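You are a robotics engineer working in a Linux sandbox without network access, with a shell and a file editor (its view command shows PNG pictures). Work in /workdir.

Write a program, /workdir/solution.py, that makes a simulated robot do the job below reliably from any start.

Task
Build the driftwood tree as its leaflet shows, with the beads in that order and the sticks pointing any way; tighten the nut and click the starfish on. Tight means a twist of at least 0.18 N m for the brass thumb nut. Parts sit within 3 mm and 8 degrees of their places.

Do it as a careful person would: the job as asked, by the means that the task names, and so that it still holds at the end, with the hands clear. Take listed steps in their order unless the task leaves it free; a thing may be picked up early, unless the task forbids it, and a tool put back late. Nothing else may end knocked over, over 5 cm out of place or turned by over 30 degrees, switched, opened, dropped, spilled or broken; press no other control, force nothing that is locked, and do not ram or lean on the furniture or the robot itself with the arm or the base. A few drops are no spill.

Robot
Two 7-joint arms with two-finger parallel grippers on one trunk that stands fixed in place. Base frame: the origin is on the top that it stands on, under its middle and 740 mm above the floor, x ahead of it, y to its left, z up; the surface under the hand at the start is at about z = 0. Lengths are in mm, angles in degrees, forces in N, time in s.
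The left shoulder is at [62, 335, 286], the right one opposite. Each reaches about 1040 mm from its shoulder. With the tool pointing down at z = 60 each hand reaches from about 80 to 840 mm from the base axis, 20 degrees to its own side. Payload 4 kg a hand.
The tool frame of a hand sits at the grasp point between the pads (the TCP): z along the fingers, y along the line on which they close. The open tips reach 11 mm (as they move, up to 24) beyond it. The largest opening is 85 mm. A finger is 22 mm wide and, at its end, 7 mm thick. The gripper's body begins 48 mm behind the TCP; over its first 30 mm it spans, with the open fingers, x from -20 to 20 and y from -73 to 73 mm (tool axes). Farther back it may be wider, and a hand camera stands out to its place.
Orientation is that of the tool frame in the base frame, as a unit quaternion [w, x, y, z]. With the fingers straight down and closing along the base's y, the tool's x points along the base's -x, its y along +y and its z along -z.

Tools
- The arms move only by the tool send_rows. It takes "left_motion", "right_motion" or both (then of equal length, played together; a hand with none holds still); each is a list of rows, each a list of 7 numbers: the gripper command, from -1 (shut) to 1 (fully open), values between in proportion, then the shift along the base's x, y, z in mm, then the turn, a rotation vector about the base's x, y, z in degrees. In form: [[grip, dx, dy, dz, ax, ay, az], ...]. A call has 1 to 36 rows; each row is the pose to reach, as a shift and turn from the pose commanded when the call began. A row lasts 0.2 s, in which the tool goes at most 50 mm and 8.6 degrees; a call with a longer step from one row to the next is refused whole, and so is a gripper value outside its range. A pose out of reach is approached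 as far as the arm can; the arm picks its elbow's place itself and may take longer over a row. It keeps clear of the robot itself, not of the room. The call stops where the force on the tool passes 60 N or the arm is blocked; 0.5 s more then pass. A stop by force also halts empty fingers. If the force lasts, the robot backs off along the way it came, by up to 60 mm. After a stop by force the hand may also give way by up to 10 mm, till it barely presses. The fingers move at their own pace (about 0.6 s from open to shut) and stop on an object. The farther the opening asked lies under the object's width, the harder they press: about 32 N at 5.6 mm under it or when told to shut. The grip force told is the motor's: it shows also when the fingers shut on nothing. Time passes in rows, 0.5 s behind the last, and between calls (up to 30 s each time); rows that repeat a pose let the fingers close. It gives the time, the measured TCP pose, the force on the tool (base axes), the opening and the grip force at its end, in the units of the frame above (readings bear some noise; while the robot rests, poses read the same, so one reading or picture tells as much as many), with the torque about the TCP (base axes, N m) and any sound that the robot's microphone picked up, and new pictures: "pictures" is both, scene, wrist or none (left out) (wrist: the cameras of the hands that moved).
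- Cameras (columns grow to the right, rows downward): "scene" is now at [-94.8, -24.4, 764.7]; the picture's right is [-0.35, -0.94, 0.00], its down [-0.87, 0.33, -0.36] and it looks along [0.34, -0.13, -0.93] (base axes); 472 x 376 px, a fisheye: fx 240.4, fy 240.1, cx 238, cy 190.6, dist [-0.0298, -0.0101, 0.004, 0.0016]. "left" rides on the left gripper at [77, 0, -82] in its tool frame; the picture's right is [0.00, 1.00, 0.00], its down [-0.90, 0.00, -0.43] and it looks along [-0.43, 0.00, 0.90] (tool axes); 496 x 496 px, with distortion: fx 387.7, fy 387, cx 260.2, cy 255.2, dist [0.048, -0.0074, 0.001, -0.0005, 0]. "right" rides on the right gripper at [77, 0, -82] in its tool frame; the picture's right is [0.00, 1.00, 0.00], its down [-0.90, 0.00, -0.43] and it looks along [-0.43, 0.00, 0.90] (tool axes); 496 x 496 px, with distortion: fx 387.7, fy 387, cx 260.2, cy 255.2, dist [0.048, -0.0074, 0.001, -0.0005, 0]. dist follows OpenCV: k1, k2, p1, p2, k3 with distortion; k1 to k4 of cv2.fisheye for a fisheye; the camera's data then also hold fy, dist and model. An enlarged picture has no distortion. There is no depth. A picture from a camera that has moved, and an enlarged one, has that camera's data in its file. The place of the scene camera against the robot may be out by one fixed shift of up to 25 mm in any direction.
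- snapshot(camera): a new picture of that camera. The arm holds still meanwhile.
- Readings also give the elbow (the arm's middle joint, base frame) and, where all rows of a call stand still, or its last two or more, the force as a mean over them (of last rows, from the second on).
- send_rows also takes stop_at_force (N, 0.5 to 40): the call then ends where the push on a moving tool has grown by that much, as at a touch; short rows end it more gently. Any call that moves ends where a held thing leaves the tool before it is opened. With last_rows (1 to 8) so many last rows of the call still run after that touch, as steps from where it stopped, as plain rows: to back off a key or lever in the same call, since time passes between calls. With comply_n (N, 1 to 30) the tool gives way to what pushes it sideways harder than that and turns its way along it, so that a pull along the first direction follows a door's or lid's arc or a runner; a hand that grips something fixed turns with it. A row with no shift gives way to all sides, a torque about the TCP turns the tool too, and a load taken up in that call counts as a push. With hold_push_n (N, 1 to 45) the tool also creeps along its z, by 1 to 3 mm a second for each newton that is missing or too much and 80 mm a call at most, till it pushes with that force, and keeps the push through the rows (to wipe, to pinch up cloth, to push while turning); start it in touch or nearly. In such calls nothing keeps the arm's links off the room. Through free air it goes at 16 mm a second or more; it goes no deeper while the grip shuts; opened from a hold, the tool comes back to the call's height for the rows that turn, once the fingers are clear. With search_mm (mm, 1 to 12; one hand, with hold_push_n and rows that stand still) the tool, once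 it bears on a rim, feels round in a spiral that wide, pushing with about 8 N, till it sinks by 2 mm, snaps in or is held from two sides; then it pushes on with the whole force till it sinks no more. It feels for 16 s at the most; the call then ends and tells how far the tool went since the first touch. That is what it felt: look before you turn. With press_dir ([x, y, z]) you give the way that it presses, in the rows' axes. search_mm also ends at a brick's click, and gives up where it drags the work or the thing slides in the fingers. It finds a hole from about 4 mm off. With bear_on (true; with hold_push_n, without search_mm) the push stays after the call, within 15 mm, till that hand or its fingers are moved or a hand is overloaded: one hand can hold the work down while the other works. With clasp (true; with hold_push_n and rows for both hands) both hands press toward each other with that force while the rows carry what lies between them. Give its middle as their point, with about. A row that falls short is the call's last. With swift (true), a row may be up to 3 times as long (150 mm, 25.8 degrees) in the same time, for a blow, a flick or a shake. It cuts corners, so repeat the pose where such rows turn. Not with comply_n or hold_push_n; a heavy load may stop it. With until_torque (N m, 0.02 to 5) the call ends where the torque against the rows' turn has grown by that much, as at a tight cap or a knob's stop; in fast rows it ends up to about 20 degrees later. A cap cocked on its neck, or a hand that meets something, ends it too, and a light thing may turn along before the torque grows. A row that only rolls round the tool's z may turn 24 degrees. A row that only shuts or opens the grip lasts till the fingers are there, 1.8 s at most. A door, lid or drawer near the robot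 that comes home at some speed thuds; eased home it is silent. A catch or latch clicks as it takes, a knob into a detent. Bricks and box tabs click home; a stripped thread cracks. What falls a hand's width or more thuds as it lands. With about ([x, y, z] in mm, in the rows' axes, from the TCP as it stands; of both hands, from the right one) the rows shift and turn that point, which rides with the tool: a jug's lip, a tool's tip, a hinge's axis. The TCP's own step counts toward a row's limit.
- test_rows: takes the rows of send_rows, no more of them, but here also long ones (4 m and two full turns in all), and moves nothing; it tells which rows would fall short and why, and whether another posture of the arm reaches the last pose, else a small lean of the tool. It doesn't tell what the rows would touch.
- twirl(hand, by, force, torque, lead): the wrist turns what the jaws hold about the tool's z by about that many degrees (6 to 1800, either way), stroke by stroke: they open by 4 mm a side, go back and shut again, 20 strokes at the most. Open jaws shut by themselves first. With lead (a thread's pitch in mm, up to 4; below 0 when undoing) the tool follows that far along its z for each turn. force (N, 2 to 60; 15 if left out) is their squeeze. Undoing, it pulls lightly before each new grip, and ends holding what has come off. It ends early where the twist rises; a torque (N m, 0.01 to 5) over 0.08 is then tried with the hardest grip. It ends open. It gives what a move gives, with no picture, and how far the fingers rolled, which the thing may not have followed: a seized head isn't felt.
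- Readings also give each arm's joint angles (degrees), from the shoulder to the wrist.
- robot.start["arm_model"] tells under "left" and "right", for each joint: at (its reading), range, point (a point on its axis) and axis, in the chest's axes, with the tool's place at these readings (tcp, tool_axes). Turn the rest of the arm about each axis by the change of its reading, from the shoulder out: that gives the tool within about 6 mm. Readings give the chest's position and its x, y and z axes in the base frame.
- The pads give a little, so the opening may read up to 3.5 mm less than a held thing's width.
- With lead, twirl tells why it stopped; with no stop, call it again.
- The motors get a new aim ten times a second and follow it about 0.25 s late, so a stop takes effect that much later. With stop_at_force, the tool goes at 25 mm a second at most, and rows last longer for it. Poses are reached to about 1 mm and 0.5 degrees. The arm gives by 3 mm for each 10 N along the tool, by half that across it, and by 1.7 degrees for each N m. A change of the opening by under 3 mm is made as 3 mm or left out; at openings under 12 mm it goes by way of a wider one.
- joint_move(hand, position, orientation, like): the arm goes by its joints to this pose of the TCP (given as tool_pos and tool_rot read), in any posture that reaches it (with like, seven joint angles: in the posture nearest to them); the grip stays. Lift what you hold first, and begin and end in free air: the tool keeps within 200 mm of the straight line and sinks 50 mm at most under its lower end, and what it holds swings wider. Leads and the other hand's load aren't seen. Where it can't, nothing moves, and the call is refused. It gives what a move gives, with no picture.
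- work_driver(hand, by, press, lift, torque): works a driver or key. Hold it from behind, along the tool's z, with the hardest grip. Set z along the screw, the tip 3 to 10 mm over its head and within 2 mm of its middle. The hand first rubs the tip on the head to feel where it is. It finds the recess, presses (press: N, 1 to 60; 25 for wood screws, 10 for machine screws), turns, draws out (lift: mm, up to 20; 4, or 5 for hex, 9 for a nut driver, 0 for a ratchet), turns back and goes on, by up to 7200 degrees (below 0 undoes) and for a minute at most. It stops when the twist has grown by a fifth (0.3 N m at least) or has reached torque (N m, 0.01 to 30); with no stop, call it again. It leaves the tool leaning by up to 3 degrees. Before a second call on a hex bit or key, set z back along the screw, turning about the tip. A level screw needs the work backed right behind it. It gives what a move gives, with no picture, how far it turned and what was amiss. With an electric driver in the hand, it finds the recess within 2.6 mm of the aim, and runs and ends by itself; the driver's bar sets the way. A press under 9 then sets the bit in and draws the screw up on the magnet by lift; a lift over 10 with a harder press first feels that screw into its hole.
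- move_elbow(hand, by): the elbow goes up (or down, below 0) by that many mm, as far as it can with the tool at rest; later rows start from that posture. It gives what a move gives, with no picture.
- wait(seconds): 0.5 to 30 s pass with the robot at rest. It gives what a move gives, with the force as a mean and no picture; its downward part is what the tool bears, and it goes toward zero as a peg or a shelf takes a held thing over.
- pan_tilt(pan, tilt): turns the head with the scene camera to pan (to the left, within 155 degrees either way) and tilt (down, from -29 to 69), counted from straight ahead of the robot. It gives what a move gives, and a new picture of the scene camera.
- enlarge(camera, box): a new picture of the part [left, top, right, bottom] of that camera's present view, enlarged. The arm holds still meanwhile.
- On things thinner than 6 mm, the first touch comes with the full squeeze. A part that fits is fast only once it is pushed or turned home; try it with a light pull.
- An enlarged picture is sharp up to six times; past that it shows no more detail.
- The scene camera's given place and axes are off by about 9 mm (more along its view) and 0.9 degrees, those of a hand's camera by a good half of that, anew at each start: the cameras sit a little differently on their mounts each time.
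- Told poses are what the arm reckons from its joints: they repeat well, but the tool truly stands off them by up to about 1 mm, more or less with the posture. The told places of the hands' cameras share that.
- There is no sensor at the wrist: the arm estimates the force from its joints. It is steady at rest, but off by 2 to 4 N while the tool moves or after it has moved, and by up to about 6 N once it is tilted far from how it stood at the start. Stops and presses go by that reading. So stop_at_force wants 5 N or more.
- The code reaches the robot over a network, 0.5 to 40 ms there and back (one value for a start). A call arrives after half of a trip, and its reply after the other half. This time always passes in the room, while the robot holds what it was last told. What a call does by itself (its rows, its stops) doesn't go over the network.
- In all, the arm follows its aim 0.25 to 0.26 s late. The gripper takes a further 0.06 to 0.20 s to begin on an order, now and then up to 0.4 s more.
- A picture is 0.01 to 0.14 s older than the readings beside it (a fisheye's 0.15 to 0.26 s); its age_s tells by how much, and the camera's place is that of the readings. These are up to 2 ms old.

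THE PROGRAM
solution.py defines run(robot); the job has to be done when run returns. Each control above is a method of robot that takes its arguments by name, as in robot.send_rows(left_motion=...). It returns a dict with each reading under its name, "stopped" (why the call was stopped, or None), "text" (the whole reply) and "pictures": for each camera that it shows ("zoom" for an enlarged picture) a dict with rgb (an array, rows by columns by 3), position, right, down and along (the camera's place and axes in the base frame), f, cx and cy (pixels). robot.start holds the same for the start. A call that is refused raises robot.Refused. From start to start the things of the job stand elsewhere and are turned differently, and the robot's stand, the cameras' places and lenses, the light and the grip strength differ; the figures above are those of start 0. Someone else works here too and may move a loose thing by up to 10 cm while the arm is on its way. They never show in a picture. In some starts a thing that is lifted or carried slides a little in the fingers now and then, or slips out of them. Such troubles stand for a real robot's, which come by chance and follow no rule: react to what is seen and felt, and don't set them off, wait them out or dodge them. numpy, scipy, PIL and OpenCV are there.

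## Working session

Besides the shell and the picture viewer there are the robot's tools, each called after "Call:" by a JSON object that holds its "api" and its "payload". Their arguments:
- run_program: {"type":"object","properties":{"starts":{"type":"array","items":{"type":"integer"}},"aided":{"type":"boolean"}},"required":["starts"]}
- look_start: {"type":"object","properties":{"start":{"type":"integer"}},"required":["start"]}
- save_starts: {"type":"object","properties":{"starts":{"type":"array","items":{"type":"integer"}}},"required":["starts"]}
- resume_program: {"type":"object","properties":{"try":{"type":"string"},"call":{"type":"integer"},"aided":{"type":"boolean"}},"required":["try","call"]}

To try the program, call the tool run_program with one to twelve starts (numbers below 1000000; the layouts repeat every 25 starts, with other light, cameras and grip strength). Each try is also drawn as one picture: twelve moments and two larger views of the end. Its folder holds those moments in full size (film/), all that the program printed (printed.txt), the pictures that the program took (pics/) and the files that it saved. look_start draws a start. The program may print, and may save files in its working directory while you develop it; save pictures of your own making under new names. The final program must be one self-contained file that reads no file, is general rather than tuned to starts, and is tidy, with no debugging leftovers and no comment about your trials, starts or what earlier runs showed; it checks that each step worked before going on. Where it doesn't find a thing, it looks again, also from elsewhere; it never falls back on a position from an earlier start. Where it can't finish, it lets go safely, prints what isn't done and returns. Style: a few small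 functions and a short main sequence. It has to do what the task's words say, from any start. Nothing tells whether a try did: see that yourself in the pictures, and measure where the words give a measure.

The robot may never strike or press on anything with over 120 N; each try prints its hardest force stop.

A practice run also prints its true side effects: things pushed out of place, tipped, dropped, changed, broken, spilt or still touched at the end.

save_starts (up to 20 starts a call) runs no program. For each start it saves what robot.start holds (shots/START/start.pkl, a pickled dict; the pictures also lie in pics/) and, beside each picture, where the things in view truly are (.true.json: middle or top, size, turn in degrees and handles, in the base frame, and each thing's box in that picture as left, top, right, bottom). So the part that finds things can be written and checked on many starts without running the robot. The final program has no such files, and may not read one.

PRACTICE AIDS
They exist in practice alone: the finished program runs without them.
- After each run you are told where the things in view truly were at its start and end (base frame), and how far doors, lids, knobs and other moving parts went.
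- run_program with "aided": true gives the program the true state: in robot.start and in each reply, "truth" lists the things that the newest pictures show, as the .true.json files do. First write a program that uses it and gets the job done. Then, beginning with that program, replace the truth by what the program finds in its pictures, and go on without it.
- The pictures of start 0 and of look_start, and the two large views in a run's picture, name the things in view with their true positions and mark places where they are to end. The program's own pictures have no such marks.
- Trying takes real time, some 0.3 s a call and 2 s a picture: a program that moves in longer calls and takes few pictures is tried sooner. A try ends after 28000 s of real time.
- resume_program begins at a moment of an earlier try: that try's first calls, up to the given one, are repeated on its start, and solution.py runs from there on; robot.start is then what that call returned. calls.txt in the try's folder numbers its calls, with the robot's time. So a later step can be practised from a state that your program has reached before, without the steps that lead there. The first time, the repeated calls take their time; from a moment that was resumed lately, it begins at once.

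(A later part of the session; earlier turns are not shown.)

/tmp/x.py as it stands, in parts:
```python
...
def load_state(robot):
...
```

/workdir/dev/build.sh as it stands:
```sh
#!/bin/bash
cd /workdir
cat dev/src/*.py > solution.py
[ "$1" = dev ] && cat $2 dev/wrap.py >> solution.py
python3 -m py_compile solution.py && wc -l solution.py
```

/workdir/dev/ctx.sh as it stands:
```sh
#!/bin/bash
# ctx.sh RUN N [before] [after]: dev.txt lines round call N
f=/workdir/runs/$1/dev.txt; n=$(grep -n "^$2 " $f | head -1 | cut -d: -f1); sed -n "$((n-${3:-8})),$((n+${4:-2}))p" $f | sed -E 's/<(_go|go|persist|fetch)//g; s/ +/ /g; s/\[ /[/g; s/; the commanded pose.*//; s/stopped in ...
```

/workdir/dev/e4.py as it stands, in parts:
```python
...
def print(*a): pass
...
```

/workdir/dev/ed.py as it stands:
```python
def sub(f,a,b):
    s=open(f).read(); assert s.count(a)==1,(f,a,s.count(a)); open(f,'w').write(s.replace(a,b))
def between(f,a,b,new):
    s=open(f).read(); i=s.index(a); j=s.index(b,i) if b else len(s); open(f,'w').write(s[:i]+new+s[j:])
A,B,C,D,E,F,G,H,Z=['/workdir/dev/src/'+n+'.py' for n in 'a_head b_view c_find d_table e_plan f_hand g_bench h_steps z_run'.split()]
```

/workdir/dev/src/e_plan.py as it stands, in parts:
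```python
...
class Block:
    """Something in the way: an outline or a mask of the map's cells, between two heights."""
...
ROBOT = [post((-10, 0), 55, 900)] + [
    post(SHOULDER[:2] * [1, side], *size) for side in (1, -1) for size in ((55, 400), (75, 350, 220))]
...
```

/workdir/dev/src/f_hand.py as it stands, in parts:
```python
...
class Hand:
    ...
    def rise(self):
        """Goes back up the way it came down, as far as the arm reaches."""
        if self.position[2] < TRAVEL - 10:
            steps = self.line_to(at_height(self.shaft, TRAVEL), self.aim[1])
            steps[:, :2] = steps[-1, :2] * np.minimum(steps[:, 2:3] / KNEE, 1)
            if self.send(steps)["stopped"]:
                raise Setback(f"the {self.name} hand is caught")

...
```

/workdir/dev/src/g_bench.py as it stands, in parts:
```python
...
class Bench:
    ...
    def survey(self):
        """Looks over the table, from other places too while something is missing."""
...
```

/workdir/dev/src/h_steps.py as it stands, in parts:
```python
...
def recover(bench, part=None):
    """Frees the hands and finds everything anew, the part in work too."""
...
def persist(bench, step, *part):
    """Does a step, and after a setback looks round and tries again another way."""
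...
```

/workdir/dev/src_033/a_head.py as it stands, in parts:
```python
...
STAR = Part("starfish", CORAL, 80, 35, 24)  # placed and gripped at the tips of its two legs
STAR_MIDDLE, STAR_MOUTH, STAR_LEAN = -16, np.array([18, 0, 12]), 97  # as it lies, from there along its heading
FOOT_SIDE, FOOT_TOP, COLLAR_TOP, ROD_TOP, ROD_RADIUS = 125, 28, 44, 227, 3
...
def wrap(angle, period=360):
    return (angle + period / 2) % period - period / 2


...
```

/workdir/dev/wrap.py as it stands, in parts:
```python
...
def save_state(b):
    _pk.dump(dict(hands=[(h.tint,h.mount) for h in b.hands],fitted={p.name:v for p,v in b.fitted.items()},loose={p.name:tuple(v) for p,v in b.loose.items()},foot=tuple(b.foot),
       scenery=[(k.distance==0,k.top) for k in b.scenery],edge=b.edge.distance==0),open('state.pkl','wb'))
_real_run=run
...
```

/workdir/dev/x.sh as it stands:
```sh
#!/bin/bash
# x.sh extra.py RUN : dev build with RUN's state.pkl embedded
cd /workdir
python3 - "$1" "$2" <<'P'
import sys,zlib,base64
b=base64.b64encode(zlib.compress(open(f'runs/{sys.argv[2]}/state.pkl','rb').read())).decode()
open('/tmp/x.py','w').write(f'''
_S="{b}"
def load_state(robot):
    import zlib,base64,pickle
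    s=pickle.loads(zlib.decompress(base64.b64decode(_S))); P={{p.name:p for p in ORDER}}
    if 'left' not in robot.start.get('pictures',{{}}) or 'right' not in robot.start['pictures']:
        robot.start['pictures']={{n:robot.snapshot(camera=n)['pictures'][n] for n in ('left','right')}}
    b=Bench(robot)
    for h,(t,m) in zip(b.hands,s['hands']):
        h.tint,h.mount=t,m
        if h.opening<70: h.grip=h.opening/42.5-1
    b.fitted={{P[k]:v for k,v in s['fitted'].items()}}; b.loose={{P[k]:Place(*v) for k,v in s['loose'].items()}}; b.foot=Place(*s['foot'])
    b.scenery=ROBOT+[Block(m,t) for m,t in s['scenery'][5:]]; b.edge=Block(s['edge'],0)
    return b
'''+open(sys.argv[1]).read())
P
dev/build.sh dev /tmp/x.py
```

```bash
cd /workdir; python3 - <<'E'
import re
s=open('dev/x.sh').read()
s=s.replace("s['scenery'][5:]]; b.edge=Block(s['edge'],0)","s['scenery'][s.get('nrobot',3):]]; b.edge=Block(s['edge'],0); b.fixtures=ROBOT+[Block(m,t) for m,t in s['fixtures']] if 'fixtures' in s else b.scenery+[b.edge]")
open('dev/x.sh','w').write(s)
s=open('dev/t_state.py').read().replace("[5:]","[s.get('nrobot',3):]"); open('dev/t_state.py','w').write(s)
s=open('dev/wrap.py').read().replace("edge=b.edge.distance==0)","edge=b.edge.distance==0,nrobot=len(ROBOT),fixtures=[(k.distance==0,k.top) for k in (b.fixtures or [])[len(ROBOT):]])"); open('dev/wrap.py','w').write(s)
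E
cat > dev/e_star.py <<'E'
def run(robot):
    b=load_state(robot); b.loose.pop(STAR,None); b.fitted.pop(STAR,None)
    for h in b.hands: h.rise()
    recover(b,STAR)
    try: persist(b,fit,STAR)
    except Setback as e: print('Stopped',e)
    persist(b,withdraw); save_state(b)
E
dev/x.sh dev/e_star.py 033_start309
```

```text
1236 solution.py
```

Call:
{"api": "resume_program", "payload": {"try": "033_start309", "call": 431}}

```text
start 309: the program ran to its end; ended at 1290 s after 223 calls; force stops 0; side effects: none; picture: runs/035_start309/film.png
truly, at the start (base frame, mm): stone foot middle [333.0, 3.0, 114.0], turned -92.0 degrees; longest driftwood stick middle [444.0, 217.0, 8.0], turned 77.0 degrees; green sea glass bead middle [440.0, -126.0, 6.0], turned 174.0 degrees; long driftwood stick middle [193.0, -225.0, 8.0], turned 85.0 degrees; blue sea glass bead middle [406.0, -343.0, 6.0], turned -167.0 degrees; longish driftwood stick middle [220.0, 290.0, 8.0], turned 47.0 degrees; white sea glass bead middle [401.0, -232.0, 6.0], turned 108.0 degrees; shortish driftwood stick middle [522.0, -280.0, 8.0], turned -139.0 degrees; brown sea glass bead middle [333.0, -135.0, 6.0], turned 79.0 degrees; short driftwood stick middle [184.0, -31.0, 8.0], turned 72.0 degrees; teal sea glass bead middle [365.0, 120.0, 6.0], turned -85.0 degrees; shortest driftwood stick middle [275.0, 126.0, 8.0], turned 169.0 degrees; brass thumb nut middle [452.0, 25.0, 6.0], turned 10.0 degrees; starfish topper middle [315.0, -222.0, 8.0], turned -39.0 degrees; driftwood tree leaflet middle [631.0, 10.0, 133.0], turned -90.0 degrees
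truly, at the end (base frame, mm): stone foot middle [333.0, 3.0, 114.0], turned -92.0 degrees; longest driftwood stick middle [333.0, 3.0, 52.0], turned 45.0 degrees; long driftwood stick middle [333.0, 2.0, 80.0], turned 150.0 degrees; longish driftwood stick middle [333.0, 4.0, 108.0], turned 44.0 degrees; shortish driftwood stick middle [333.0, 3.0, 136.0], turned -30.0 degrees; short driftwood stick middle [333.0, 1.0, 164.0], turned -45.0 degrees; shortest driftwood stick middle [333.0, 2.0, 192.0], turned -62.0 degrees; brass thumb nut middle [333.0, 3.0, 205.0], turned -39.0 degrees; starfish topper middle [333.0, 3.0, 247.0], turned -144.0 degrees; palm trunk middle [260.0, 545.0, 37.0], turned -90.0 degrees; palm trunk middle [260.0, 485.0, 37.0], turned -90.0 degrees; palm crown middle [350.0, 519.0, 15.0], turned -90.0 degrees
40 the fingers did not close on it
73 it is not where it was
114 it cannot be gripped as it lies
157 it slipped out of the fingers
```

```bash
cd /workdir; W=190 dev/ctx.sh 035_start309 114 13 0; W=190 dev/ctx.sh 035_start309 157 12 1; grep -n "sight_part" runs/035_start309/dev.txt | head -2; cd dev; python3 - <<'E'
import pickle
L=pickle.load(open('/workdir/runs/035_start309/log.pkl','rb')); print([e['n'] for e in L if 'sight_part' in e['tag']])
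E
```

```text
 top share starfish 2.8
 stance left cost 2.8 head 15.0 tilt 50 [548.2 -206.9 26.6] [63 55 -17 30 64 91 -83]
103 r hop<swing<park [329.4 -559.5 460.2] w 85.2 F [0.4 -1.3 0.4] q [-50 -10 2 93 -13 76 33] 
104 l hop<swing<nudge [548.4 -206.6 360. ] w 84.8 F [0.3 0.5 3.3] q [62 54 -18 32 64 90 -84] 
105 l set_opening<nudge<thread<fit [548.4 -206.7 360.1] w 0.0 F [0.4 0.5 3.3] q [62 54 -18 32 64 90 -84] 
106 l move<nudge<thread<fit [548.7 -207. 72.6] w 0.0 F [-0.3 2. 3.3] q [61 69 -14 56 71 69 -116] 
107 l lower<nudge<thread<fit [548.4 -206.8 43.6] w 0.0 F [-0.1 1.2 4.1] q [61 71 -13 55 71 68 -118] 
108 l lower<nudge<thread<fit [486.3 -186.3 43.9] w 0.0 F [0.9 0.7 2.6] q [65 66 -12 68 71 68 -128] 
109 l move<nudge<thread<fit [486.7 -186. 83.6] w 0.0 F [0. 0.2 2.4] q [64 63 -14 68 71 70 -125] 
110 l move<nudge<thread<fit [548.4 -206.5 71.8] w 0.0 F [-0.3 0.9 3.2] q [61 69 -14 55 70 70 -116] 
111 l lower<nudge<thread<fit [548.3 -207.1 26.2] w 0.0 F [-0.6 1.2 3.9] q [62 73 -12 54 71 67 -119] 
112 l lower<nudge<thread<fit [486.2 -186.1 26.6] w 0.0 F [-0.1 1.2 3.5] q [65 68 -12 67 72 67 -129] 
113 l move<nudge<thread<fit [486.1 -186.3 66.8] w 0.0 F [-0.4 1.2 2.7] q [65 64 -13 68 70 69 -126] 
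114 l rise<nudge<thread<fit [547.8 -206.8 360.2] w 0.0 F [-1. 1.9 3.5] q [62 55 -17 32 64 90 -84] 
146 r move<pick<thread<fit [468.2 -182.2 70.2] w 85.2 F [0.2 -1.5 -0.1] q [48 41 48 114 -55 46 99] 
148 r set_opening<pick<thread<fit [468.1 -182. 70.4] w 49.2 F [1.1 -1. 0.6] q [48 40 48 115 -55 46 99] 
149 r move<pick<thread<fit [468.5 -182. 56.1] w 49.2 F [0.8 -1.1 -0.3] q [46 42 46 115 -57 44 102] 
150 r lower<pick<thread<fit [468.5 -182.1 25.7] w 49.2 F [1.2 -1.8 -0.4] q [44 45 43 116 -63 41 106] 
151 r set_opening<pick<thread<fit [468.5 -182.3 26.3] w 33.2 F [1.5 -2.2 0. ] q [44 45 43 116 -62 41 106] 
152 r rise<pick<thread<fit [469.3 -182.6 360.2] w 33.2 F [0.6 -2.1 -0.7] q [62 20 67 84 -26 85 70] 
 stance right cost 1.3 head 285.0 tilt 8.3 [439.6 -278.5 25.6] [69 21 77 87 -13 85 -68]
153 r hop<swing<lay_down [455.8 -211.8 361.6] w 33.2 F [0.8 -0.5 -1. ] q [63 16 66 86 -19 84 39] 
154 r hop<swing<lay_down [452.1 -230.8 359.5] w 33.2 F [1.3 -1.4 -0.1] q [65 17 70 87 -17 84 10] 
155 r hop<swing<lay_down [448. -248.6 358.8] w 33.2 F [1.2 -1.4 -1.2] q [69 19 76 88 -16 85 -18] 
156 r hop<swing<lay_down [443.2 -266.5 359.3] w 33.2 F [-0.3 -1.2 -2. ] q [69 18 74 88 -11 84 -49] 
 SETBACK it slipped out of the fingers
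157 r hop<swing<lay_down [440.2 -275.8 360.5] w 0.0 F [-0.3 -1.2 -1.1] q [70 19 77 88 -11 85 -63] heard: thud | stopped (right hand): the held thing left the tool
158 r set_opening<let_go<free_hands<recover [441.2 -275.6 360.5] w 16.0 F [-0.3 -0.8 -1.3] q [70 19 77 88 -11 85 -63] 
[34, 36, 73, 145, 147, 189, 191]
```

```bash
cd /workdir; cat > dev/slides.py <<'E'
import glob,re,sys,numpy as np
for f in sorted(glob.glob('/workdir/runs/0[2-9]*/dev.txt')):
    run=f.split('/')[-2]
    if int(run[:3])<int(sys.argv[1]): continue
    out=[]; s=open(f).read()
    for l in s.split('\n'):
        m=re.match(r'\s+hole off (\S+) (\S+)',l)
        if m and np.hypot(float(m[1]),float(m[2]))>1.6: out.append('off(%s,%s)'%(m[1],m[2]))
        m=re.match(r'(\d+) ([lr]) (lower<\w+)\S* t ([\d.]+) \[(.*?)\] w ([\d.]+)',l)
        if m and 'changed by as much' in l and 'click' not in m[3]: out.append('%s@%s:z%.0f,w%.0f'%(m[3][6:9],m[1],float(m[5].split()[2]),float(m[6])))
    print(run,'slips',s.count('left the tool'),*out)
E
python3 dev/slides.py 29 | cut -c1-330
```

```text
029_start201 slips 0 off(1.3,-1.4)
029_start203 slips 0 off(-1.7,0.4) off(-2.5,0.4)
029_start207 slips 5 off(3.2,0.9)
029_start212 slips 3 off(1.7,0.6) off(1.6,0.4) off(1.6,0.7) off(-0.7,-1.6)
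030_start0 slips 0
031_start226 slips 3 sta@136:z261,w26 sta@137:z247,w26 thr@138:z246,w26 thr@139:z241,w26 off(-2.3,-0.0) sta@794:z253,w27 sta@795:z252,w27
031_start229 slips 0 off(1.5,-0.6) sta@475:z252,w33
031_start230 slips 0 sta@345:z250,w22 sta@390:z250,w26
031_start235 slips 0 off(0.1,-7.0)
031_start239 slips 0 lay@444:z27,w33 sta@470:z254,w33 sta@471:z254,w33
031_start242 slips 0 off(0.3,-2.0) off(1.8,0.1) off(2.4,-1.3) lay@605:z28,w26 lay@667:z32,w26 lay@668:z29,w26
032_start256 slips 0 off(-3.1,-0.6) pic@292:z36,w43 pic@293:z36,w42 thr@520:z245,w33 thr@521:z245,w33
032_start260 slips 0 off(3.2,1.1) off(-0.9,1.7) off(-2.2,-0.5) off(2.3,-0.5) sta@324:z254,w26 sta@437:z250,w33 thr@439:z243,w33 thr@440:z243,w33
032_start262 slips 0
032_start266 slips 1 thr@325:z102,w26 thr@326:z102,w26 thr@629:z244,w33 thr@630:z244,w33
032_start267 slips 0 off(-1.5,-0.7) thr@447:z246,w33 thr@448:z246,w33
032_start273 slips 0 thr@87:z72,w26 off(1.8,-0.2) sta@187:z249,w26 off(-1.4,-1.0) off(-0.8,-1.6) off(-0.6,-1.5) sta@380:z251,w26 sta@406:z252,w26 sta@407:z252,w26 thr@469:z246,w33 thr@470:z246,w33
033_start300 slips 1 thr@76:z77,w26 thr@77:z76,w26 off(1.9,0.7) thr@559:z244,w33 thr@560:z244,w33
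033_start302 slips 0 thr@466:z245,w33 thr@467:z245,w33
033_start307 slips 2 off(1.6,0.5) thr@536:z246,w33 thr@537:z246,w33
033_start308 slips 0
033_start309 slips 1
033_start311 slips 3 lay@142:z31,w26 lay@143:z31,w26 sta@236:z254,w22 sta@237:z254,w22
033_start312 slips 0 lay@423:z25,w27 off(-0.3,1.9) off(1.6,-0.1) thr@532:z244,w33 thr@533:z244,w33
033_start313 slips 2 lay@109:z29,w26 lay@110:z29,w26 pic@170:z38,w42 pic@171:z36,w42 lay@468:z27,w26 sta@595:z252,w33 thr@597:z244,w33 thr@598:z244,w33
033_start315 slips 0 thr@455:z244,w33 thr@456:z244,w33
033_start318 slips 1 off(-2.0,-0.0) thr@485:z243,w33 thr@486:z243,w33
033_start319 slips 0 off(3.1,0.6)
033_start320 slips 0 thr@450:z246,w33 thr@451:z246,w33
034_start308 slips 0
035_start309 slips 1 thr@207:z244,w33 thr@208:z244,w33
```

```bash
cd /workdir; python3 - <<'E'
import json,glob
seen=0
for f in sorted(glob.glob('shots/*/pics/*.true.json')):
    for x in json.load(open(f))['things']:
        if 'starfish' in x['name'] and seen<2: print(f,x); seen+=1
E
W=150 dev/ctx.sh 033_start302 445 14 8 | head -30
```

```text
shots/0/pics/000_left.true.json {'name': 'starfish topper', 'centre': [521.0, -385.0, 8.0], 'size': [53.0, 24.0, 62.0], 'yaw': -97.0, 'tilt': 97, 'foot_top_z': [-7.0, 24.0]}
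shots/0/pics/000_right.true.json {'name': 'starfish topper', 'centre': [521.0, -385.0, 8.0], 'size': [53.0, 24.0, 62.0], 'yaw': -97.0, 'tilt': 97, 'foot_top_z': [-7.0, 24.0], 'box': [286, 120, 337, 192]}
431 r hop<swing<come_over [314.4 -27.7 360. ] w 56.8 F [0.3 -1.1 -1.2] q [48 11 -2 84 0 85 10] 
432 r set_opening<come_over<tighten<fit [314.2 -27.8 359.9] w 40.8 F [0.3 -1.2 -1.1] q [48 11 -2 84 0 85 10] 
433 r move<tighten<fit [288.8 -70.9 289.8] w 40.8 F [1.3 -0.3 0.1] q [47 7 -2 103 0 70 11] 
 nut off [-0.2 -0.4]
435 r move<tighten<fit [313.8 -27.4 259.2] w 40.8 F [-0.2 -2.3 0. ] q [48 15 -3 98 1 67 9] 
436 r lower<tighten<fit [313.6 -27.5 229.8] w 40.8 F [0.7 -1.9 1.1] q [48 16 -3 102 1 62 9] 
437 r twirl<tighten<fit [314.5 -27.8 228.1] w 40.8 F [0.1 -1.1 -1.6] q [86 20 49 104 -17 64 -151] fingers rolled: 720.0 | strokes: 5
438 r lower<tighten<fit [313.7 -27.8 229.4] w 40.8 F [0.8 -1.5 -2.1] q [86 20 49 104 -17 64 -151] 
439 r twirl<tighten<fit [314.6 -27.4 228.8] w 40.4 F [0.3 -0.9 -0.4] q [85 19 47 104 -16 63 -152] fingers rolled: 720.0 | strokes: 5
440 r lower<tighten<fit [314.3 -27.5 229.8] w 40.4 F [0.5 -0.9 -0.7] q [85 19 47 104 -16 63 -152] 
441 r twirl<tighten<fit [314.1 -27.6 230.3] w 40.4 F [0.5 -0.4 -1.8] q [86 19 47 104 -15 63 -153] fingers rolled: 720.0 | strokes: 5
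442 r lower<tighten<fit [314.2 -27.7 229.2] w 40.4 F [0.6 -0.3 -1.3] q [86 19 47 104 -15 62 -153] 
443 r twirl<tighten<fit [314. -27.9 229.2] w 39.2 F [0.4 -0.2 -0.7] q [90 21 53 104 -18 63 -175] fingers rolled: 12.0 | strokes: 2 | stopped: the twis
444 r twirl<tighten<fit [314.1 -27.8 229.2] w 39.2 F [0.8 -0.6 -1.5] q [96 24 65 104 -24 66 -176] fingers rolled: 1.0 | strokes: 2 | stopped: the twis
445 r move<rise<tighten<fit [313.7 -27.7 360.7] w 39.2 F [1.4 -0.4 -1.4] q [106 24 85 86 -24 90 -174] 
 stance left cost 1.4 head -29.6 tilt 50 [427.2 -230.7 24.4] [71 25 0 85 51 40 -72]
446 r hop<swing<park [330. -560. 459.9] w 39.2 F [1.5 -1.1 -1.5] q [-8 -14 32 94 -1 75 20] 
447 l hop<swing<pick [427.2 -230.8 359.7] w 56.0 F [-0.5 0.2 3.5] q [70 25 0 85 51 40 -72] 
448 l set_opening<pick<thread<fit [427.1 -230.8 360. ] w 85.2 F [-0.5 0.5 4.7] q [70 25 0 85 51 40 -72] 
449 l move<pick<thread<fit [427.1 -230.7 174.4] w 85.2 F [-0.7 -1.1 3.8] q [84 40 22 100 84 18 -120] 
451 l move<pick<thread<fit [427.8 -230.3 69.7] w 85.2 F [-1.2 -0.4 3.5] q [78 52 13 102 116 25 -155] 
453 l set_opening<pick<thread<fit [428.1 -228.8 69.2] w 49.2 F [-0.4 0.7 4.9] q [78 52 13 102 117 25 -156] 
454 l move<pick<thread<fit [428. -230.1 54.7] w 49.2 F [-1.4 -0.3 3.7] q [78 54 12 102 119 27 -158] 
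```

```bash
cd /workdir; PYTHONPATH=dev python3 - <<'E'
from ed import *
sub(A,"STAR_MIDDLE, STAR_MOUTH, STAR_LEAN = -16, np.array([18, 0, 12]), 97","STAR_MIDDLE, STAR_MOUTH, STAR_LEAN = -19.5, np.array([14.5, 0, 12]), 97")
E
dev/build.sh dev
```

```text
1215 solution.py
```

Call:
{"api": "run_program", "payload": {"starts": [308,319,311,321,322,324,333,344,334,336,339,329]}}

```text
start 308: the program ran to its end; ended at 1003 s after 492 calls; force stops 0; side effects: none; picture: runs/036_start308/film.png
truly, at the start (base frame, mm): stone foot middle [280.0, -57.0, 114.0], turned -115.0 degrees; longest driftwood stick middle [490.0, 166.0, 8.0], turned -171.0 degrees; green sea glass bead middle [491.0, -211.0, 6.0], turned 10.0 degrees; long driftwood stick middle [268.0, -277.0, 8.0], turned -92.0 degrees; longish driftwood stick middle [174.0, 126.0, 8.0], turned -111.0 degrees; shortish driftwood stick middle [156.0, -284.0, 8.0], turned -85.0 degrees; short driftwood stick middle [283.0, 208.0, 8.0], turned 75.0 degrees; teal sea glass bead middle [509.0, -377.0, 6.0], turned 0.0 degrees; shortest driftwood stick middle [425.0, -40.0, 8.0], turned -113.0 degrees; brass thumb nut middle [321.0, -258.0, 6.0], turned -125.0 degrees; starfish topper middle [433.0, -371.0, 8.0], turned 50.0 degrees; driftwood tree leaflet middle [635.0, -160.0, 133.0], turned -90.0 degrees
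truly, at the end (base frame, mm): stone foot middle [280.0, -57.0, 114.0], turned -115.0 degrees; longest driftwood stick middle [280.0, -57.0, 52.0], turned -45.0 degrees; long driftwood stick middle [280.0, -57.0, 80.0], turned -44.0 degrees; longish driftwood stick middle [280.0, -57.0, 108.0], turned -120.0 degrees; shortish driftwood stick middle [281.0, -56.0, 136.0], turned -120.0 degrees; short driftwood stick middle [282.0, -55.0, 164.0], turned 61.0 degrees; shortest driftwood stick middle [280.0, -58.0, 192.0], turned -135.0 degrees; brass thumb nut middle [280.0, -57.0, 205.0], turned -115.0 degrees; starfish topper middle [280.0, -57.0, 247.0], turned -40.0 degrees; keeper cottage middle [270.0, 535.0, 19.0], turned -90.0 degrees

start 319: the program ran to its end; ended at 1156 s after 559 calls; force stops 0; side effects: none; picture: runs/036_start319/film.png
truly, at the start (base frame, mm): stone foot middle [298.0, -62.0, 114.0], turned 37.0 degrees; longest driftwood stick middle [534.0, 188.0, 8.0], turned -20.0 degrees; green sea glass bead middle [390.0, -372.0, 6.0], turned 125.0 degrees; long driftwood stick middle [179.0, -360.0, 8.0], turned 78.0 degrees; longish driftwood stick middle [151.0, 199.0, 8.0], turned -128.0 degrees; white sea glass bead middle [479.0, -271.0, 6.0], turned -50.0 degrees; shortish driftwood stick middle [267.0, -268.0, 8.0], turned 97.0 degrees; brown sea glass bead middle [484.0, -393.0, 6.0], turned 80.0 degrees; short driftwood stick middle [441.0, -24.0, 8.0], turned -71.0 degrees; shortest driftwood stick middle [318.0, 99.0, 8.0], turned 20.0 degrees; starfish topper middle [375.0, -236.0, 8.0], turned 53.0 degrees; driftwood tree leaflet middle [632.0, -140.0, 133.0], turned -88.0 degrees
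truly, at the end (base frame, mm): stone foot middle [299.0, -62.0, 114.0], turned 37.0 degrees; longest driftwood stick middle [299.0, -62.0, 52.0], turned 150.0 degrees; long driftwood stick middle [298.0, -62.0, 80.0], turned 149.0 degrees; longish driftwood stick middle [298.0, -62.0, 108.0], turned 134.0 degrees; shortish driftwood stick middle [298.0, -62.0, 136.0], turned 135.0 degrees; short driftwood stick middle [297.0, -63.0, 164.0], turned -135.0 degrees; shortest driftwood stick middle [300.0, -61.0, 192.0], turned 44.0 degrees; brass thumb nut middle [299.0, -62.0, 205.0], turned -1.0 degrees; starfish topper middle [299.0, -62.0, 247.0], turned -145.0 degrees; keeper cottage middle [270.0, 535.0, 19.0], turned -90.0 degrees
69 it slipped out of the fingers
217 it slipped out of the fingers
244 joint_move was refused: it found no way there; nothing moved
262 the arm finds no free way
264 joint_move was refused: it found no way there; nothing moved
265 joint_move was refused: it found no way there; nothing moved
266 joint_move was refused: it found no way there; nothing moved
267 joint_move was refused: it found no way there; nothing moved
268 joint_move was refused: it found no way there; nothing moved

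start 311: the program ran to its end; ended at 990 s after 510 calls; force stops 0; side effects: none; picture: runs/036_start311/film.png
truly, at the start (base frame, mm): stone foot middle [207.0, -71.0, 114.0], turned -84.0 degrees; longest driftwood stick middle [352.0, 19.0, 8.0], turned -91.0 degrees; green sea glass bead middle [397.0, -230.0, 6.0], turned -38.0 degrees; long driftwood stick middle [250.0, -281.0, 8.0], turned 112.0 degrees; blue sea glass bead middle [337.0, -193.0, 6.0], turned 77.0 degrees; longish driftwood stick middle [281.0, 100.0, 8.0], turned -72.0 degrees; white sea glass bead middle [419.0, -138.0, 6.0], turned -109.0 degrees; shortish driftwood stick middle [376.0, -428.0, 8.0], turned 4.0 degrees; brown sea glass bead middle [436.0, -362.0, 6.0], turned -36.0 degrees; short driftwood stick middle [397.0, 234.0, 8.0], turned 59.0 degrees; teal sea glass bead middle [362.0, -303.0, 6.0], turned -176.0 degrees; shortest driftwood stick middle [154.0, 103.0, 8.0], turned -87.0 degrees; brass thumb nut middle [428.0, -44.0, 6.0], turned 59.0 degrees; starfish topper middle [616.0, -311.0, 8.0], turned -4.0 degrees; driftwood tree leaflet middle [614.0, 33.0, 133.0], turned -93.0 degrees; palm crown middle [445.0, 419.0, 15.0], turned -90.0 degrees
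truly, at the end (base frame, mm): stone foot middle [207.0, -71.0, 114.0], turned -84.0 degrees; longest driftwood stick middle [208.0, -71.0, 52.0], turned 1.0 degrees; long driftwood stick middle [206.0, -71.0, 80.0], turned 180.0 degrees; longish driftwood stick middle [208.0, -71.0, 108.0], turned -30.0 degrees; shortish driftwood stick middle [206.0, -72.0, 136.0], turned 150.0 degrees; short driftwood stick middle [208.0, -70.0, 164.0], turned 30.0 degrees; shortest driftwood stick middle [206.0, -71.0, 192.0], turned -150.0 degrees; brass thumb nut middle [207.0, -71.0, 205.0], turned 82.0 degrees; starfish topper middle [207.0, -71.0, 247.0], turned -115.0 degrees; keeper cottage middle [270.0, 535.0, 19.0], turned -90.0 degrees
409 it slipped out of the fingers

start 321: the program ran to its end; ended at 1141 s after 568 calls; force stops 0; side effects: none; picture: runs/036_start321/film.png
truly, at the start (base frame, mm): stone foot middle [354.0, -92.0, 114.0], turned -87.0 degrees; longest driftwood stick middle [485.0, 134.0, 8.0], turned -89.0 degrees; green sea glass bead middle [472.0, -318.0, 6.0], turned 133.0 degrees; long driftwood stick middle [200.0, -238.0, 8.0], turned 129.0 degrees; blue sea glass bead middle [523.0, -388.0, 6.0], turned -66.0 degrees; longish driftwood stick middle [250.0, 104.0, 8.0], turned -48.0 degrees; white sea glass bead middle [374.0, -220.0, 6.0], turned 64.0 degrees; shortish driftwood stick middle [471.0, -176.0, 8.0], turned -109.0 degrees; brown sea glass bead middle [394.0, -429.0, 6.0], turned 88.0 degrees; short driftwood stick middle [177.0, -92.0, 8.0], turned 159.0 degrees; teal sea glass bead middle [566.0, -454.0, 6.0], turned -115.0 degrees; shortest driftwood stick middle [265.0, 244.0,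 8.0], turned -34.0 degrees; brass thumb nut middle [367.0, 143.0, 6.0], turned -116.0 degrees; starfish topper middle [338.0, -359.0, 8.0], turned -23.0 degrees; driftwood tree leaflet middle [631.0, -90.0, 133.0], turned -90.0 degrees
truly, at the end (base frame, mm): stone foot middle [354.0, -92.0, 114.0], turned -87.0 degrees; longest driftwood stick middle [353.0, -91.0, 52.0], turned -134.0 degrees; long driftwood stick middle [354.0, -93.0, 80.0], turned -150.0 degrees; longish driftwood stick middle [353.0, -92.0, 108.0], turned -120.0 degrees; shortish driftwood stick middle [355.0, -91.0, 136.0], turned -59.0 degrees; short driftwood stick middle [352.0, -91.0, 164.0], turned 135.0 degrees; shortest driftwood stick middle [355.0, -93.0, 192.0], turned -61.0 degrees; brass thumb nut middle [354.0, -92.0, 205.0], turned -163.0 degrees; starfish topper middle [354.0, -92.0, 247.0], turned 45.0 degrees; keeper cottage middle [270.0, 535.0, 19.0], turned -90.0 degrees
136 it slipped out of the fingers
433 the fingers did not close on it
470 it slipped out of the fingers

start 322: the program ran to its end; ended at 1065 s after 536 calls; force stops 0; side effects: none; picture: runs/036_start322/film.png
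truly, at the start (base frame, mm): stone foot middle [276.0, 12.0, 114.0], turned -91.0 degrees; longest driftwood stick middle [426.0, 257.0, 8.0], turned 97.0 degrees; green sea glass bead middle [394.0, 51.0, 6.0], turned -165.0 degrees; long driftwood stick middle [219.0, -252.0, 8.0], turned 93.0 degrees; blue sea glass bead middle [431.0, -227.0, 6.0], turned -108.0 degrees; longish driftwood stick middle [279.0, 143.0, 8.0], turned 0.0 degrees; white sea glass bead middle [372.0, -186.0, 6.0], turned -144.0 degrees; shortish driftwood stick middle [149.0, -10.0, 8.0], turned 72.0 degrees; short driftwood stick middle [59.0, 149.0, 8.0], turned 139.0 degrees; teal sea glass bead middle [515.0, -291.0, 6.0], turned 149.0 degrees; shortest driftwood stick middle [214.0, 408.0, 8.0], turned -28.0 degrees; brass thumb nut middle [442.0, 54.0, 6.0], turned 85.0 degrees; starfish topper middle [359.0, -108.0, 8.0], turned -86.0 degrees; driftwood tree leaflet middle [572.0, 26.0, 133.0], turned -90.0 degrees
truly, at the end (base frame, mm): stone foot middle [257.0, -37.0, 114.0], turned -92.0 degrees; longest driftwood stick middle [257.0, -37.0, 52.0], turned 45.0 degrees; long driftwood stick middle [256.0, -37.0, 80.0], turned 46.0 degrees; longish driftwood stick middle [257.0, -37.0, 108.0], turned 45.0 degrees; shortish driftwood stick middle [257.0, -38.0, 136.0], turned -150.0 degrees; short driftwood stick middle [256.0, -37.0, 164.0], turned 135.0 degrees; shortest driftwood stick middle [258.0, -36.0, 192.0], turned 45.0 degrees; brass thumb nut middle [257.0, -37.0, 205.0], turned 30.0 degrees; starfish topper middle [257.0, -37.0, 247.0], turned -140.0 degrees; palm trunk middle [210.0, 545.0, 37.0], turned -90.0 degrees
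34 the rod's tip is not where it was

start 324: the program ran to its end; ended at 1014 s after 481 calls; force stops 0; side effects: none; picture: runs/036_start324/film.png
truly, at the start (base frame, mm): stone foot middle [342.0, 22.0, 114.0], turned -78.0 degrees; longest driftwood stick middle [420.0, 245.0, 8.0], turned -93.0 degrees; long driftwood stick middle [210.0, -24.0, 8.0], turned 96.0 degrees; blue sea glass bead middle [471.0, -347.0, 6.0], turned -2.0 degrees; longish driftwood stick middle [175.0, 218.0, 8.0], turned -109.0 degrees; white sea glass bead middle [387.0, -136.0, 6.0], turned -110.0 degrees; shortish driftwood stick middle [304.0, -136.0, 8.0], turned 83.0 degrees; brown sea glass bead middle [343.0, -304.0, 6.0], turned -55.0 degrees; short driftwood stick middle [357.0, 202.0, 8.0], turned -97.0 degrees; shortest driftwood stick middle [268.0, 326.0, 8.0], turned 83.0 degrees; brass thumb nut middle [475.0, 156.0, 6.0], turned -157.0 degrees; starfish topper middle [267.0, 176.0, 8.0], turned 70.0 degrees; driftwood tree leaflet middle [636.0, 18.0, 133.0], turned -92.0 degrees; palm trunk middle [260.0, 485.0, 37.0], turned -90.0 degrees
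truly, at the end (base frame, mm): stone foot middle [341.0, 22.0, 114.0], turned -78.0 degrees; longest driftwood stick middle [341.0, 21.0, 52.0], turned -15.0 degrees; long driftwood stick middle [341.0, 22.0, 80.0], turned 165.0 degrees; longish driftwood stick middle [342.0, 22.0, 108.0], turned 29.0 degrees; shortish driftwood stick middle [341.0, 22.0, 136.0], turned -44.0 degrees; short driftwood stick middle [341.0, 21.0, 164.0], turned -121.0 degrees; shortest driftwood stick middle [340.0, 20.0, 192.0], turned -121.0 degrees; brass thumb nut middle [341.0, 22.0, 205.0], turned -180.0 degrees; starfish topper middle [341.0, 22.0, 247.0], turned -153.0 degrees; palm trunk middle [260.0, 545.0, 37.0], turned -90.0 degrees; palm trunk middle [260.0, 485.0, 37.0], turned -90.0 degrees; palm crown middle [350.0, 519.0, 15.0], turned -90.0 degrees

start 333: the program ran to its end; ended at 456 s after 251 calls; force stops 0; side effects: dw stick3 is still touched; picture: runs/036_start333/film.png
truly, at the start (base frame, mm): stone foot middle [280.0, -57.0, 114.0], turned -115.0 degrees; longest driftwood stick middle [490.0, 166.0, 8.0], turned -171.0 degrees; green sea glass bead middle [491.0, -211.0, 6.0], turned 10.0 degrees; long driftwood stick middle [268.0, -277.0, 8.0], turned -92.0 degrees; longish driftwood stick middle [174.0, 126.0, 8.0], turned -111.0 degrees; shortish driftwood stick middle [156.0, -284.0, 8.0], turned -85.0 degrees; brown sea glass bead middle [424.0, -268.0, 6.0], turned 56.0 degrees; short driftwood stick middle [283.0, 208.0, 8.0], turned 75.0 degrees; teal sea glass bead middle [509.0, -377.0, 6.0], turned 0.0 degrees; shortest driftwood stick middle [425.0, -40.0, 8.0], turned -113.0 degrees; starfish topper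 middle [433.0, -371.0, 8.0], turned 50.0 degrees; driftwood tree leaflet middle [635.0, -160.0, 133.0], turned -90.0 degrees
truly, at the end (base frame, mm): stone foot middle [280.0, -57.0, 114.0], turned -115.0 degrees; longest driftwood stick middle [281.0, -57.0, 52.0], turned -45.0 degrees; green sea glass bead middle [280.0, -56.0, 66.0], turned -122.0 degrees; long driftwood stick middle [281.0, -57.0, 80.0], turned -44.0 degrees; blue sea glass bead middle [281.0, -57.0, 94.0], turned -67.0 degrees; longish driftwood stick middle [280.0, -57.0, 108.0], turned -120.0 degrees; white sea glass bead middle [281.0, -56.0, 122.0], turned 26.0 degrees; shortish driftwood stick middle [237.0, -238.0, 342.0], turned -87.0 degrees; brown sea glass bead middle [424.0, -268.0, 6.0], turned 56.0 degrees; short driftwood stick middle [283.0, 208.0, 8.0], turned 75.0 degrees; teal sea glass bead middle [509.0, -377.0, 6.0], turned 0.0 degrees; shortest driftwood stick middle [425.0, -40.0, 8.0], turned -113.0 degrees; brass thumb nut middle [321.0, -258.0, 6.0], turned -125.0 degrees; starfish topper middle [433.0, -371.0, 8.0], turned 50.0 degrees
251 the arm finds no free way
251 the arm finds no free way
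251 the arm finds no free way
251 the arm finds no free way
251 the arm finds no free way
251 the arm finds no free way
251 the arm finds no free way
251 the arm finds no free way
251 the arm finds no free way
251 the arm finds no free way
251 the arm finds no free way
251 the arm finds no free way
Stopped: the arm finds no free way. Not fitted: shortish stick, brown bead, short stick, teal bead, shortest stick, nut, starfish
251 the arm finds no free way
251 the arm finds no free way
251 the arm finds no free way
251 the arm finds no free way
251 the arm finds no free way
251 the arm finds no free way
251 the arm finds no free way
251 the arm finds no free way
251 the arm finds no free way
251 the arm finds no free way
251 the arm finds no free way
251 the arm finds no free way
The hands are not parked: the arm finds no free way.

start 344: the program ran to its end; ended at 960 s after 468 calls; force stops 0; side effects: none; picture: runs/036_start344/film.png
truly, at the start (base frame, mm): stone foot middle [298.0, -62.0, 114.0], turned 37.0 degrees; longest driftwood stick middle [534.0, 188.0, 8.0], turned -20.0 degrees; green sea glass bead middle [390.0, -372.0, 6.0], turned 125.0 degrees; long driftwood stick middle [179.0, -360.0, 8.0], turned 78.0 degrees; blue sea glass bead middle [270.0, -459.0, 6.0], turned 45.0 degrees; longish driftwood stick middle [151.0, 199.0, 8.0], turned -128.0 degrees; white sea glass bead middle [479.0, -271.0, 6.0], turned -50.0 degrees; shortish driftwood stick middle [267.0, -268.0, 8.0], turned 97.0 degrees; brown sea glass bead middle [484.0, -393.0, 6.0], turned 80.0 degrees; short driftwood stick middle [441.0, -24.0, 8.0], turned -71.0 degrees; teal sea glass bead middle [386.0, -312.0, 6.0], turned 23.0 degrees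; shortest driftwood stick middle [318.0, 99.0, 8.0], turned 20.0 degrees; brass thumb nut middle [185.0, -181.0, 6.0], turned -13.0 degrees; starfish topper middle [375.0, -236.0, 8.0], turned 53.0 degrees; driftwood tree leaflet middle [632.0, -140.0, 133.0], turned -88.0 degrees
truly, at the end (base frame, mm): stone foot middle [299.0, -62.0, 114.0], turned 37.0 degrees; longest driftwood stick middle [299.0, -61.0, 52.0], turned 151.0 degrees; long driftwood stick middle [299.0, -62.0, 80.0], turned 150.0 degrees; longish driftwood stick middle [299.0, -62.0, 108.0], turned -45.0 degrees; shortish driftwood stick middle [298.0, -62.0, 136.0], turned 136.0 degrees; short driftwood stick middle [298.0, -62.0, 164.0], turned -135.0 degrees; shortest driftwood stick middle [300.0, -60.0, 192.0], turned 45.0 degrees; brass thumb nut middle [299.0, -62.0, 205.0], turned -5.0 degrees; starfish topper middle [299.0, -62.0, 247.0], turned -148.0 degrees; keeper cottage middle [270.0, 535.0, 19.0], turned -90.0 degrees
318 it is not where it was

start 334: the program ran to its end; ended at 1262 s after 708 calls; force stops 0; side effects: none; picture: runs/036_start334/film.png
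truly, at the start (base frame, mm): stone foot middle [333.0, 3.0, 114.0], turned -92.0 degrees; longest driftwood stick middle [444.0, 217.0, 8.0], turned 77.0 degrees; green sea glass bead middle [440.0, -126.0, 6.0], turned 174.0 degrees; long driftwood stick middle [193.0, -225.0, 8.0], turned 85.0 degrees; blue sea glass bead middle [406.0, -343.0, 6.0], turned -167.0 degrees; longish driftwood stick middle [220.0, 290.0, 8.0], turned 47.0 degrees; white sea glass bead middle [401.0, -232.0, 6.0], turned 108.0 degrees; shortish driftwood stick middle [522.0, -280.0, 8.0], turned -139.0 degrees; brown sea glass bead middle [333.0, -135.0, 6.0], turned 79.0 degrees; short driftwood stick middle [184.0, -31.0, 8.0], turned 72.0 degrees; shortest driftwood stick middle [275.0, 126.0, 8.0], turned 169.0 degrees; brass thumb nut middle [452.0, 25.0, 6.0], turned 10.0 degrees; starfish topper middle [315.0, -222.0, 8.0], turned -39.0 degrees; driftwood tree leaflet middle [631.0, 10.0, 133.0], turned -90.0 degrees
truly, at the end (base frame, mm): stone foot middle [333.0, 3.0, 114.0], turned -92.0 degrees; longest driftwood stick middle [333.0, 3.0, 52.0], turned 45.0 degrees; long driftwood stick middle [333.0, 2.0, 80.0], turned 150.0 degrees; longish driftwood stick middle [333.0, 4.0, 108.0], turned 45.0 degrees; shortish driftwood stick middle [334.0, 4.0, 135.0], turned -30.0 degrees; short driftwood stick middle [334.0, 2.0, 163.0], turned -45.0 degrees; teal sea glass bead middle [333.0, 2.0, 177.0], turned 52.0 degrees; shortest driftwood stick middle [334.0, 1.0, 191.0], turned -60.0 degrees; starfish topper middle [316.0, -223.0, 8.0], turned -39.0 degrees; palm trunk middle [260.0, 545.0, 37.0], turned -90.0 degrees; palm trunk middle [260.0, 485.0, 37.0],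 turned -90.0 degrees
346 it slipped out of the fingers
432 it slipped out of the fingers
456 no arm finds a free way there
481 no arm finds a free way there
506 no arm finds a free way there
531 no arm finds a free way there
556 no arm finds a free way there
581 no arm finds a free way there
606 no arm finds a free way there
631 no arm finds a free way there
656 no arm finds a free way there
681 no arm finds a free way there
706 no arm finds a free way there
Stopped: no arm finds a free way there. Not fitted: nut, starfish

start 336: the program ran to its end; ended at 1060 s after 532 calls; force stops 0; side effects: none; picture: runs/036_start336/film.png
truly, at the start (base frame, mm): stone foot middle [207.0, -71.0, 114.0], turned -84.0 degrees; longest driftwood stick middle [352.0, 19.0, 8.0], turned -91.0 degrees; green sea glass bead middle [397.0, -230.0, 6.0], turned -38.0 degrees; long driftwood stick middle [250.0, -281.0, 8.0], turned 112.0 degrees; blue sea glass bead middle [337.0, -193.0, 6.0], turned 77.0 degrees; longish driftwood stick middle [281.0, 100.0, 8.0], turned -72.0 degrees; white sea glass bead middle [419.0, -138.0, 6.0], turned -109.0 degrees; shortish driftwood stick middle [376.0, -428.0, 8.0], turned 4.0 degrees; brown sea glass bead middle [436.0, -362.0, 6.0], turned -36.0 degrees; short driftwood stick middle [397.0, 234.0, 8.0], turned 59.0 degrees; teal sea glass bead middle [362.0, -303.0, 6.0], turned -176.0 degrees; shortest driftwood stick middle [154.0, 103.0, 8.0], turned -87.0 degrees; brass thumb nut middle [428.0, -44.0, 6.0], turned 59.0 degrees; starfish topper middle [616.0, -311.0, 8.0], turned -4.0 degrees; driftwood tree leaflet middle [614.0, 33.0, 133.0], turned -93.0 degrees
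truly, at the end (base frame, mm): stone foot middle [207.0, -71.0, 114.0], turned -84.0 degrees; longest driftwood stick middle [207.0, -70.0, 52.0], turned -149.0 degrees; long driftwood stick middle [207.0, -71.0, 80.0], turned 180.0 degrees; longish driftwood stick middle [208.0, -71.0, 108.0], turned -31.0 degrees; shortish driftwood stick middle [207.0, -72.0, 136.0], turned 150.0 degrees; short driftwood stick middle [208.0, -70.0, 164.0], turned 30.0 degrees; shortest driftwood stick middle [209.0, -69.0, 192.0], turned 30.0 degrees; brass thumb nut middle [207.0, -71.0, 205.0], turned 54.0 degrees; starfish topper middle [207.0, -71.0, 247.0], turned -57.0 degrees; keeper cottage middle [270.0, 535.0, 19.0], turned -90.0 degrees
450 it slipped out of the fingers

start 339: the program ran to its end; ended at 945 s after 459 calls; force stops 0; side effects: none; picture: runs/036_start339/film.png
truly, at the start (base frame, mm): stone foot middle [296.0, 4.0, 114.0], turned 105.0 degrees; longest driftwood stick middle [419.0, 255.0, 8.0], turned 90.0 degrees; green sea glass bead middle [430.0, 74.0, 6.0], turned -146.0 degrees; long driftwood stick middle [49.0, -126.0, 8.0], turned -174.0 degrees; longish driftwood stick middle [199.0, 252.0, 8.0], turned 94.0 degrees; white sea glass bead middle [79.0, -237.0, 6.0], turned -164.0 degrees; shortish driftwood stick middle [484.0, -321.0, 8.0], turned 131.0 degrees; brown sea glass bead middle [372.0, -311.0, 6.0], turned -126.0 degrees; short driftwood stick middle [307.0, 157.0, 8.0], turned -89.0 degrees; teal sea glass bead middle [268.0, -383.0, 6.0], turned 175.0 degrees; shortest driftwood stick middle [333.0, 341.0, 8.0], turned -71.0 degrees; brass thumb nut middle [256.0, -163.0, 6.0], turned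 143.0 degrees; starfish topper middle [126.0, -17.0, 8.0], turned 95.0 degrees; driftwood tree leaflet middle [580.0, -13.0, 133.0], turned -93.0 degrees
truly, at the end (base frame, mm): stone foot middle [295.0, 4.0, 114.0], turned 105.0 degrees; longest driftwood stick middle [295.0, 4.0, 52.0], turned 136.0 degrees; long driftwood stick middle [295.0, 3.0, 80.0], turned 135.0 degrees; longish driftwood stick middle [294.0, 4.0, 108.0], turned -150.0 degrees; shortish driftwood stick middle [295.0, 4.0, 136.0], turned 31.0 degrees; short driftwood stick middle [294.0, 2.0, 164.0], turned -135.0 degrees; shortest driftwood stick middle [296.0, 3.0, 192.0], turned -46.0 degrees; brass thumb nut middle [295.0, 4.0, 205.0], turned 135.0 degrees; starfish topper middle [295.0, 4.0, 247.0], turned -26.0 degrees; cottage roof middle [330.0, 585.0, 22.0], turned -90.0 degrees

start 329: the program ran to its end; ended at 1177 s after 582 calls; force stops 0; side effects: none; picture: runs/036_start329/film.png
truly, at the start (base frame, mm): stone foot middle [345.0, -49.0, 114.0], turned -99.0 degrees; longest driftwood stick middle [438.0, 344.0, 8.0], turned 98.0 degrees; green sea glass bead middle [471.0, -136.0, 6.0], turned -92.0 degrees; long driftwood stick middle [214.0, -206.0, 8.0], turned 88.0 degrees; blue sea glass bead middle [446.0, -212.0, 6.0], turned -137.0 degrees; longish driftwood stick middle [236.0, 201.0, 8.0], turned 108.0 degrees; white sea glass bead middle [225.0, -31.0, 6.0], turned 131.0 degrees; shortish driftwood stick middle [335.0, -209.0, 8.0], turned -30.0 degrees; brown sea glass bead middle [484.0, -260.0, 6.0], turned 92.0 degrees; short driftwood stick middle [331.0, 242.0, 8.0], turned -119.0 degrees; teal sea glass bead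 middle [418.0, 86.0, 6.0], turned 148.0 degrees; shortest driftwood stick middle [323.0, 377.0, 8.0], turned -161.0 degrees; brass thumb nut middle [489.0, 145.0, 6.0], turned -5.0 degrees; starfish topper middle [341.0, 110.0, 8.0], turned 158.0 degrees; driftwood tree leaflet middle [631.0, 10.0, 133.0], turned -90.0 degrees; palm crown middle [445.0, 519.0, 15.0], turned -90.0 degrees
truly, at the end (base frame, mm): stone foot middle [345.0, -49.0, 114.0], turned -98.0 degrees; longest driftwood stick middle [345.0, -49.0, 52.0], turned 30.0 degrees; green sea glass bead middle [345.0, -49.0, 66.0], turned -45.0 degrees; long driftwood stick middle [345.0, -49.0, 80.0], turned 135.0 degrees; blue sea glass bead middle [345.0, -49.0, 94.0], turned -135.0 degrees; longish driftwood stick middle [344.0, -48.0, 108.0], turned 120.0 degrees; shortish driftwood stick middle [346.0, -48.0, 136.0], turned -29.0 degrees; short driftwood stick middle [344.0, -50.0, 164.0], turned -135.0 degrees; shortest driftwood stick middle [344.0, -50.0, 192.0], turned -135.0 degrees; brass thumb nut middle [345.0, -49.0, 205.0], turned -55.0 degrees; starfish topper middle [345.0, -49.0, 247.0], turned -31.0 degrees; palm trunk middle [260.0, 545.0, 37.0], turned -90.0 degrees; palm trunk middle [260.0, 485.0, 37.0], turned -90.0 degrees; palm crown middle [350.0, 519.0, 15.0], turned -90.0 degrees
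40 the sights of the rod's tip disagree
412 it slipped out of the fingers
448 the fingers did not close on it
```

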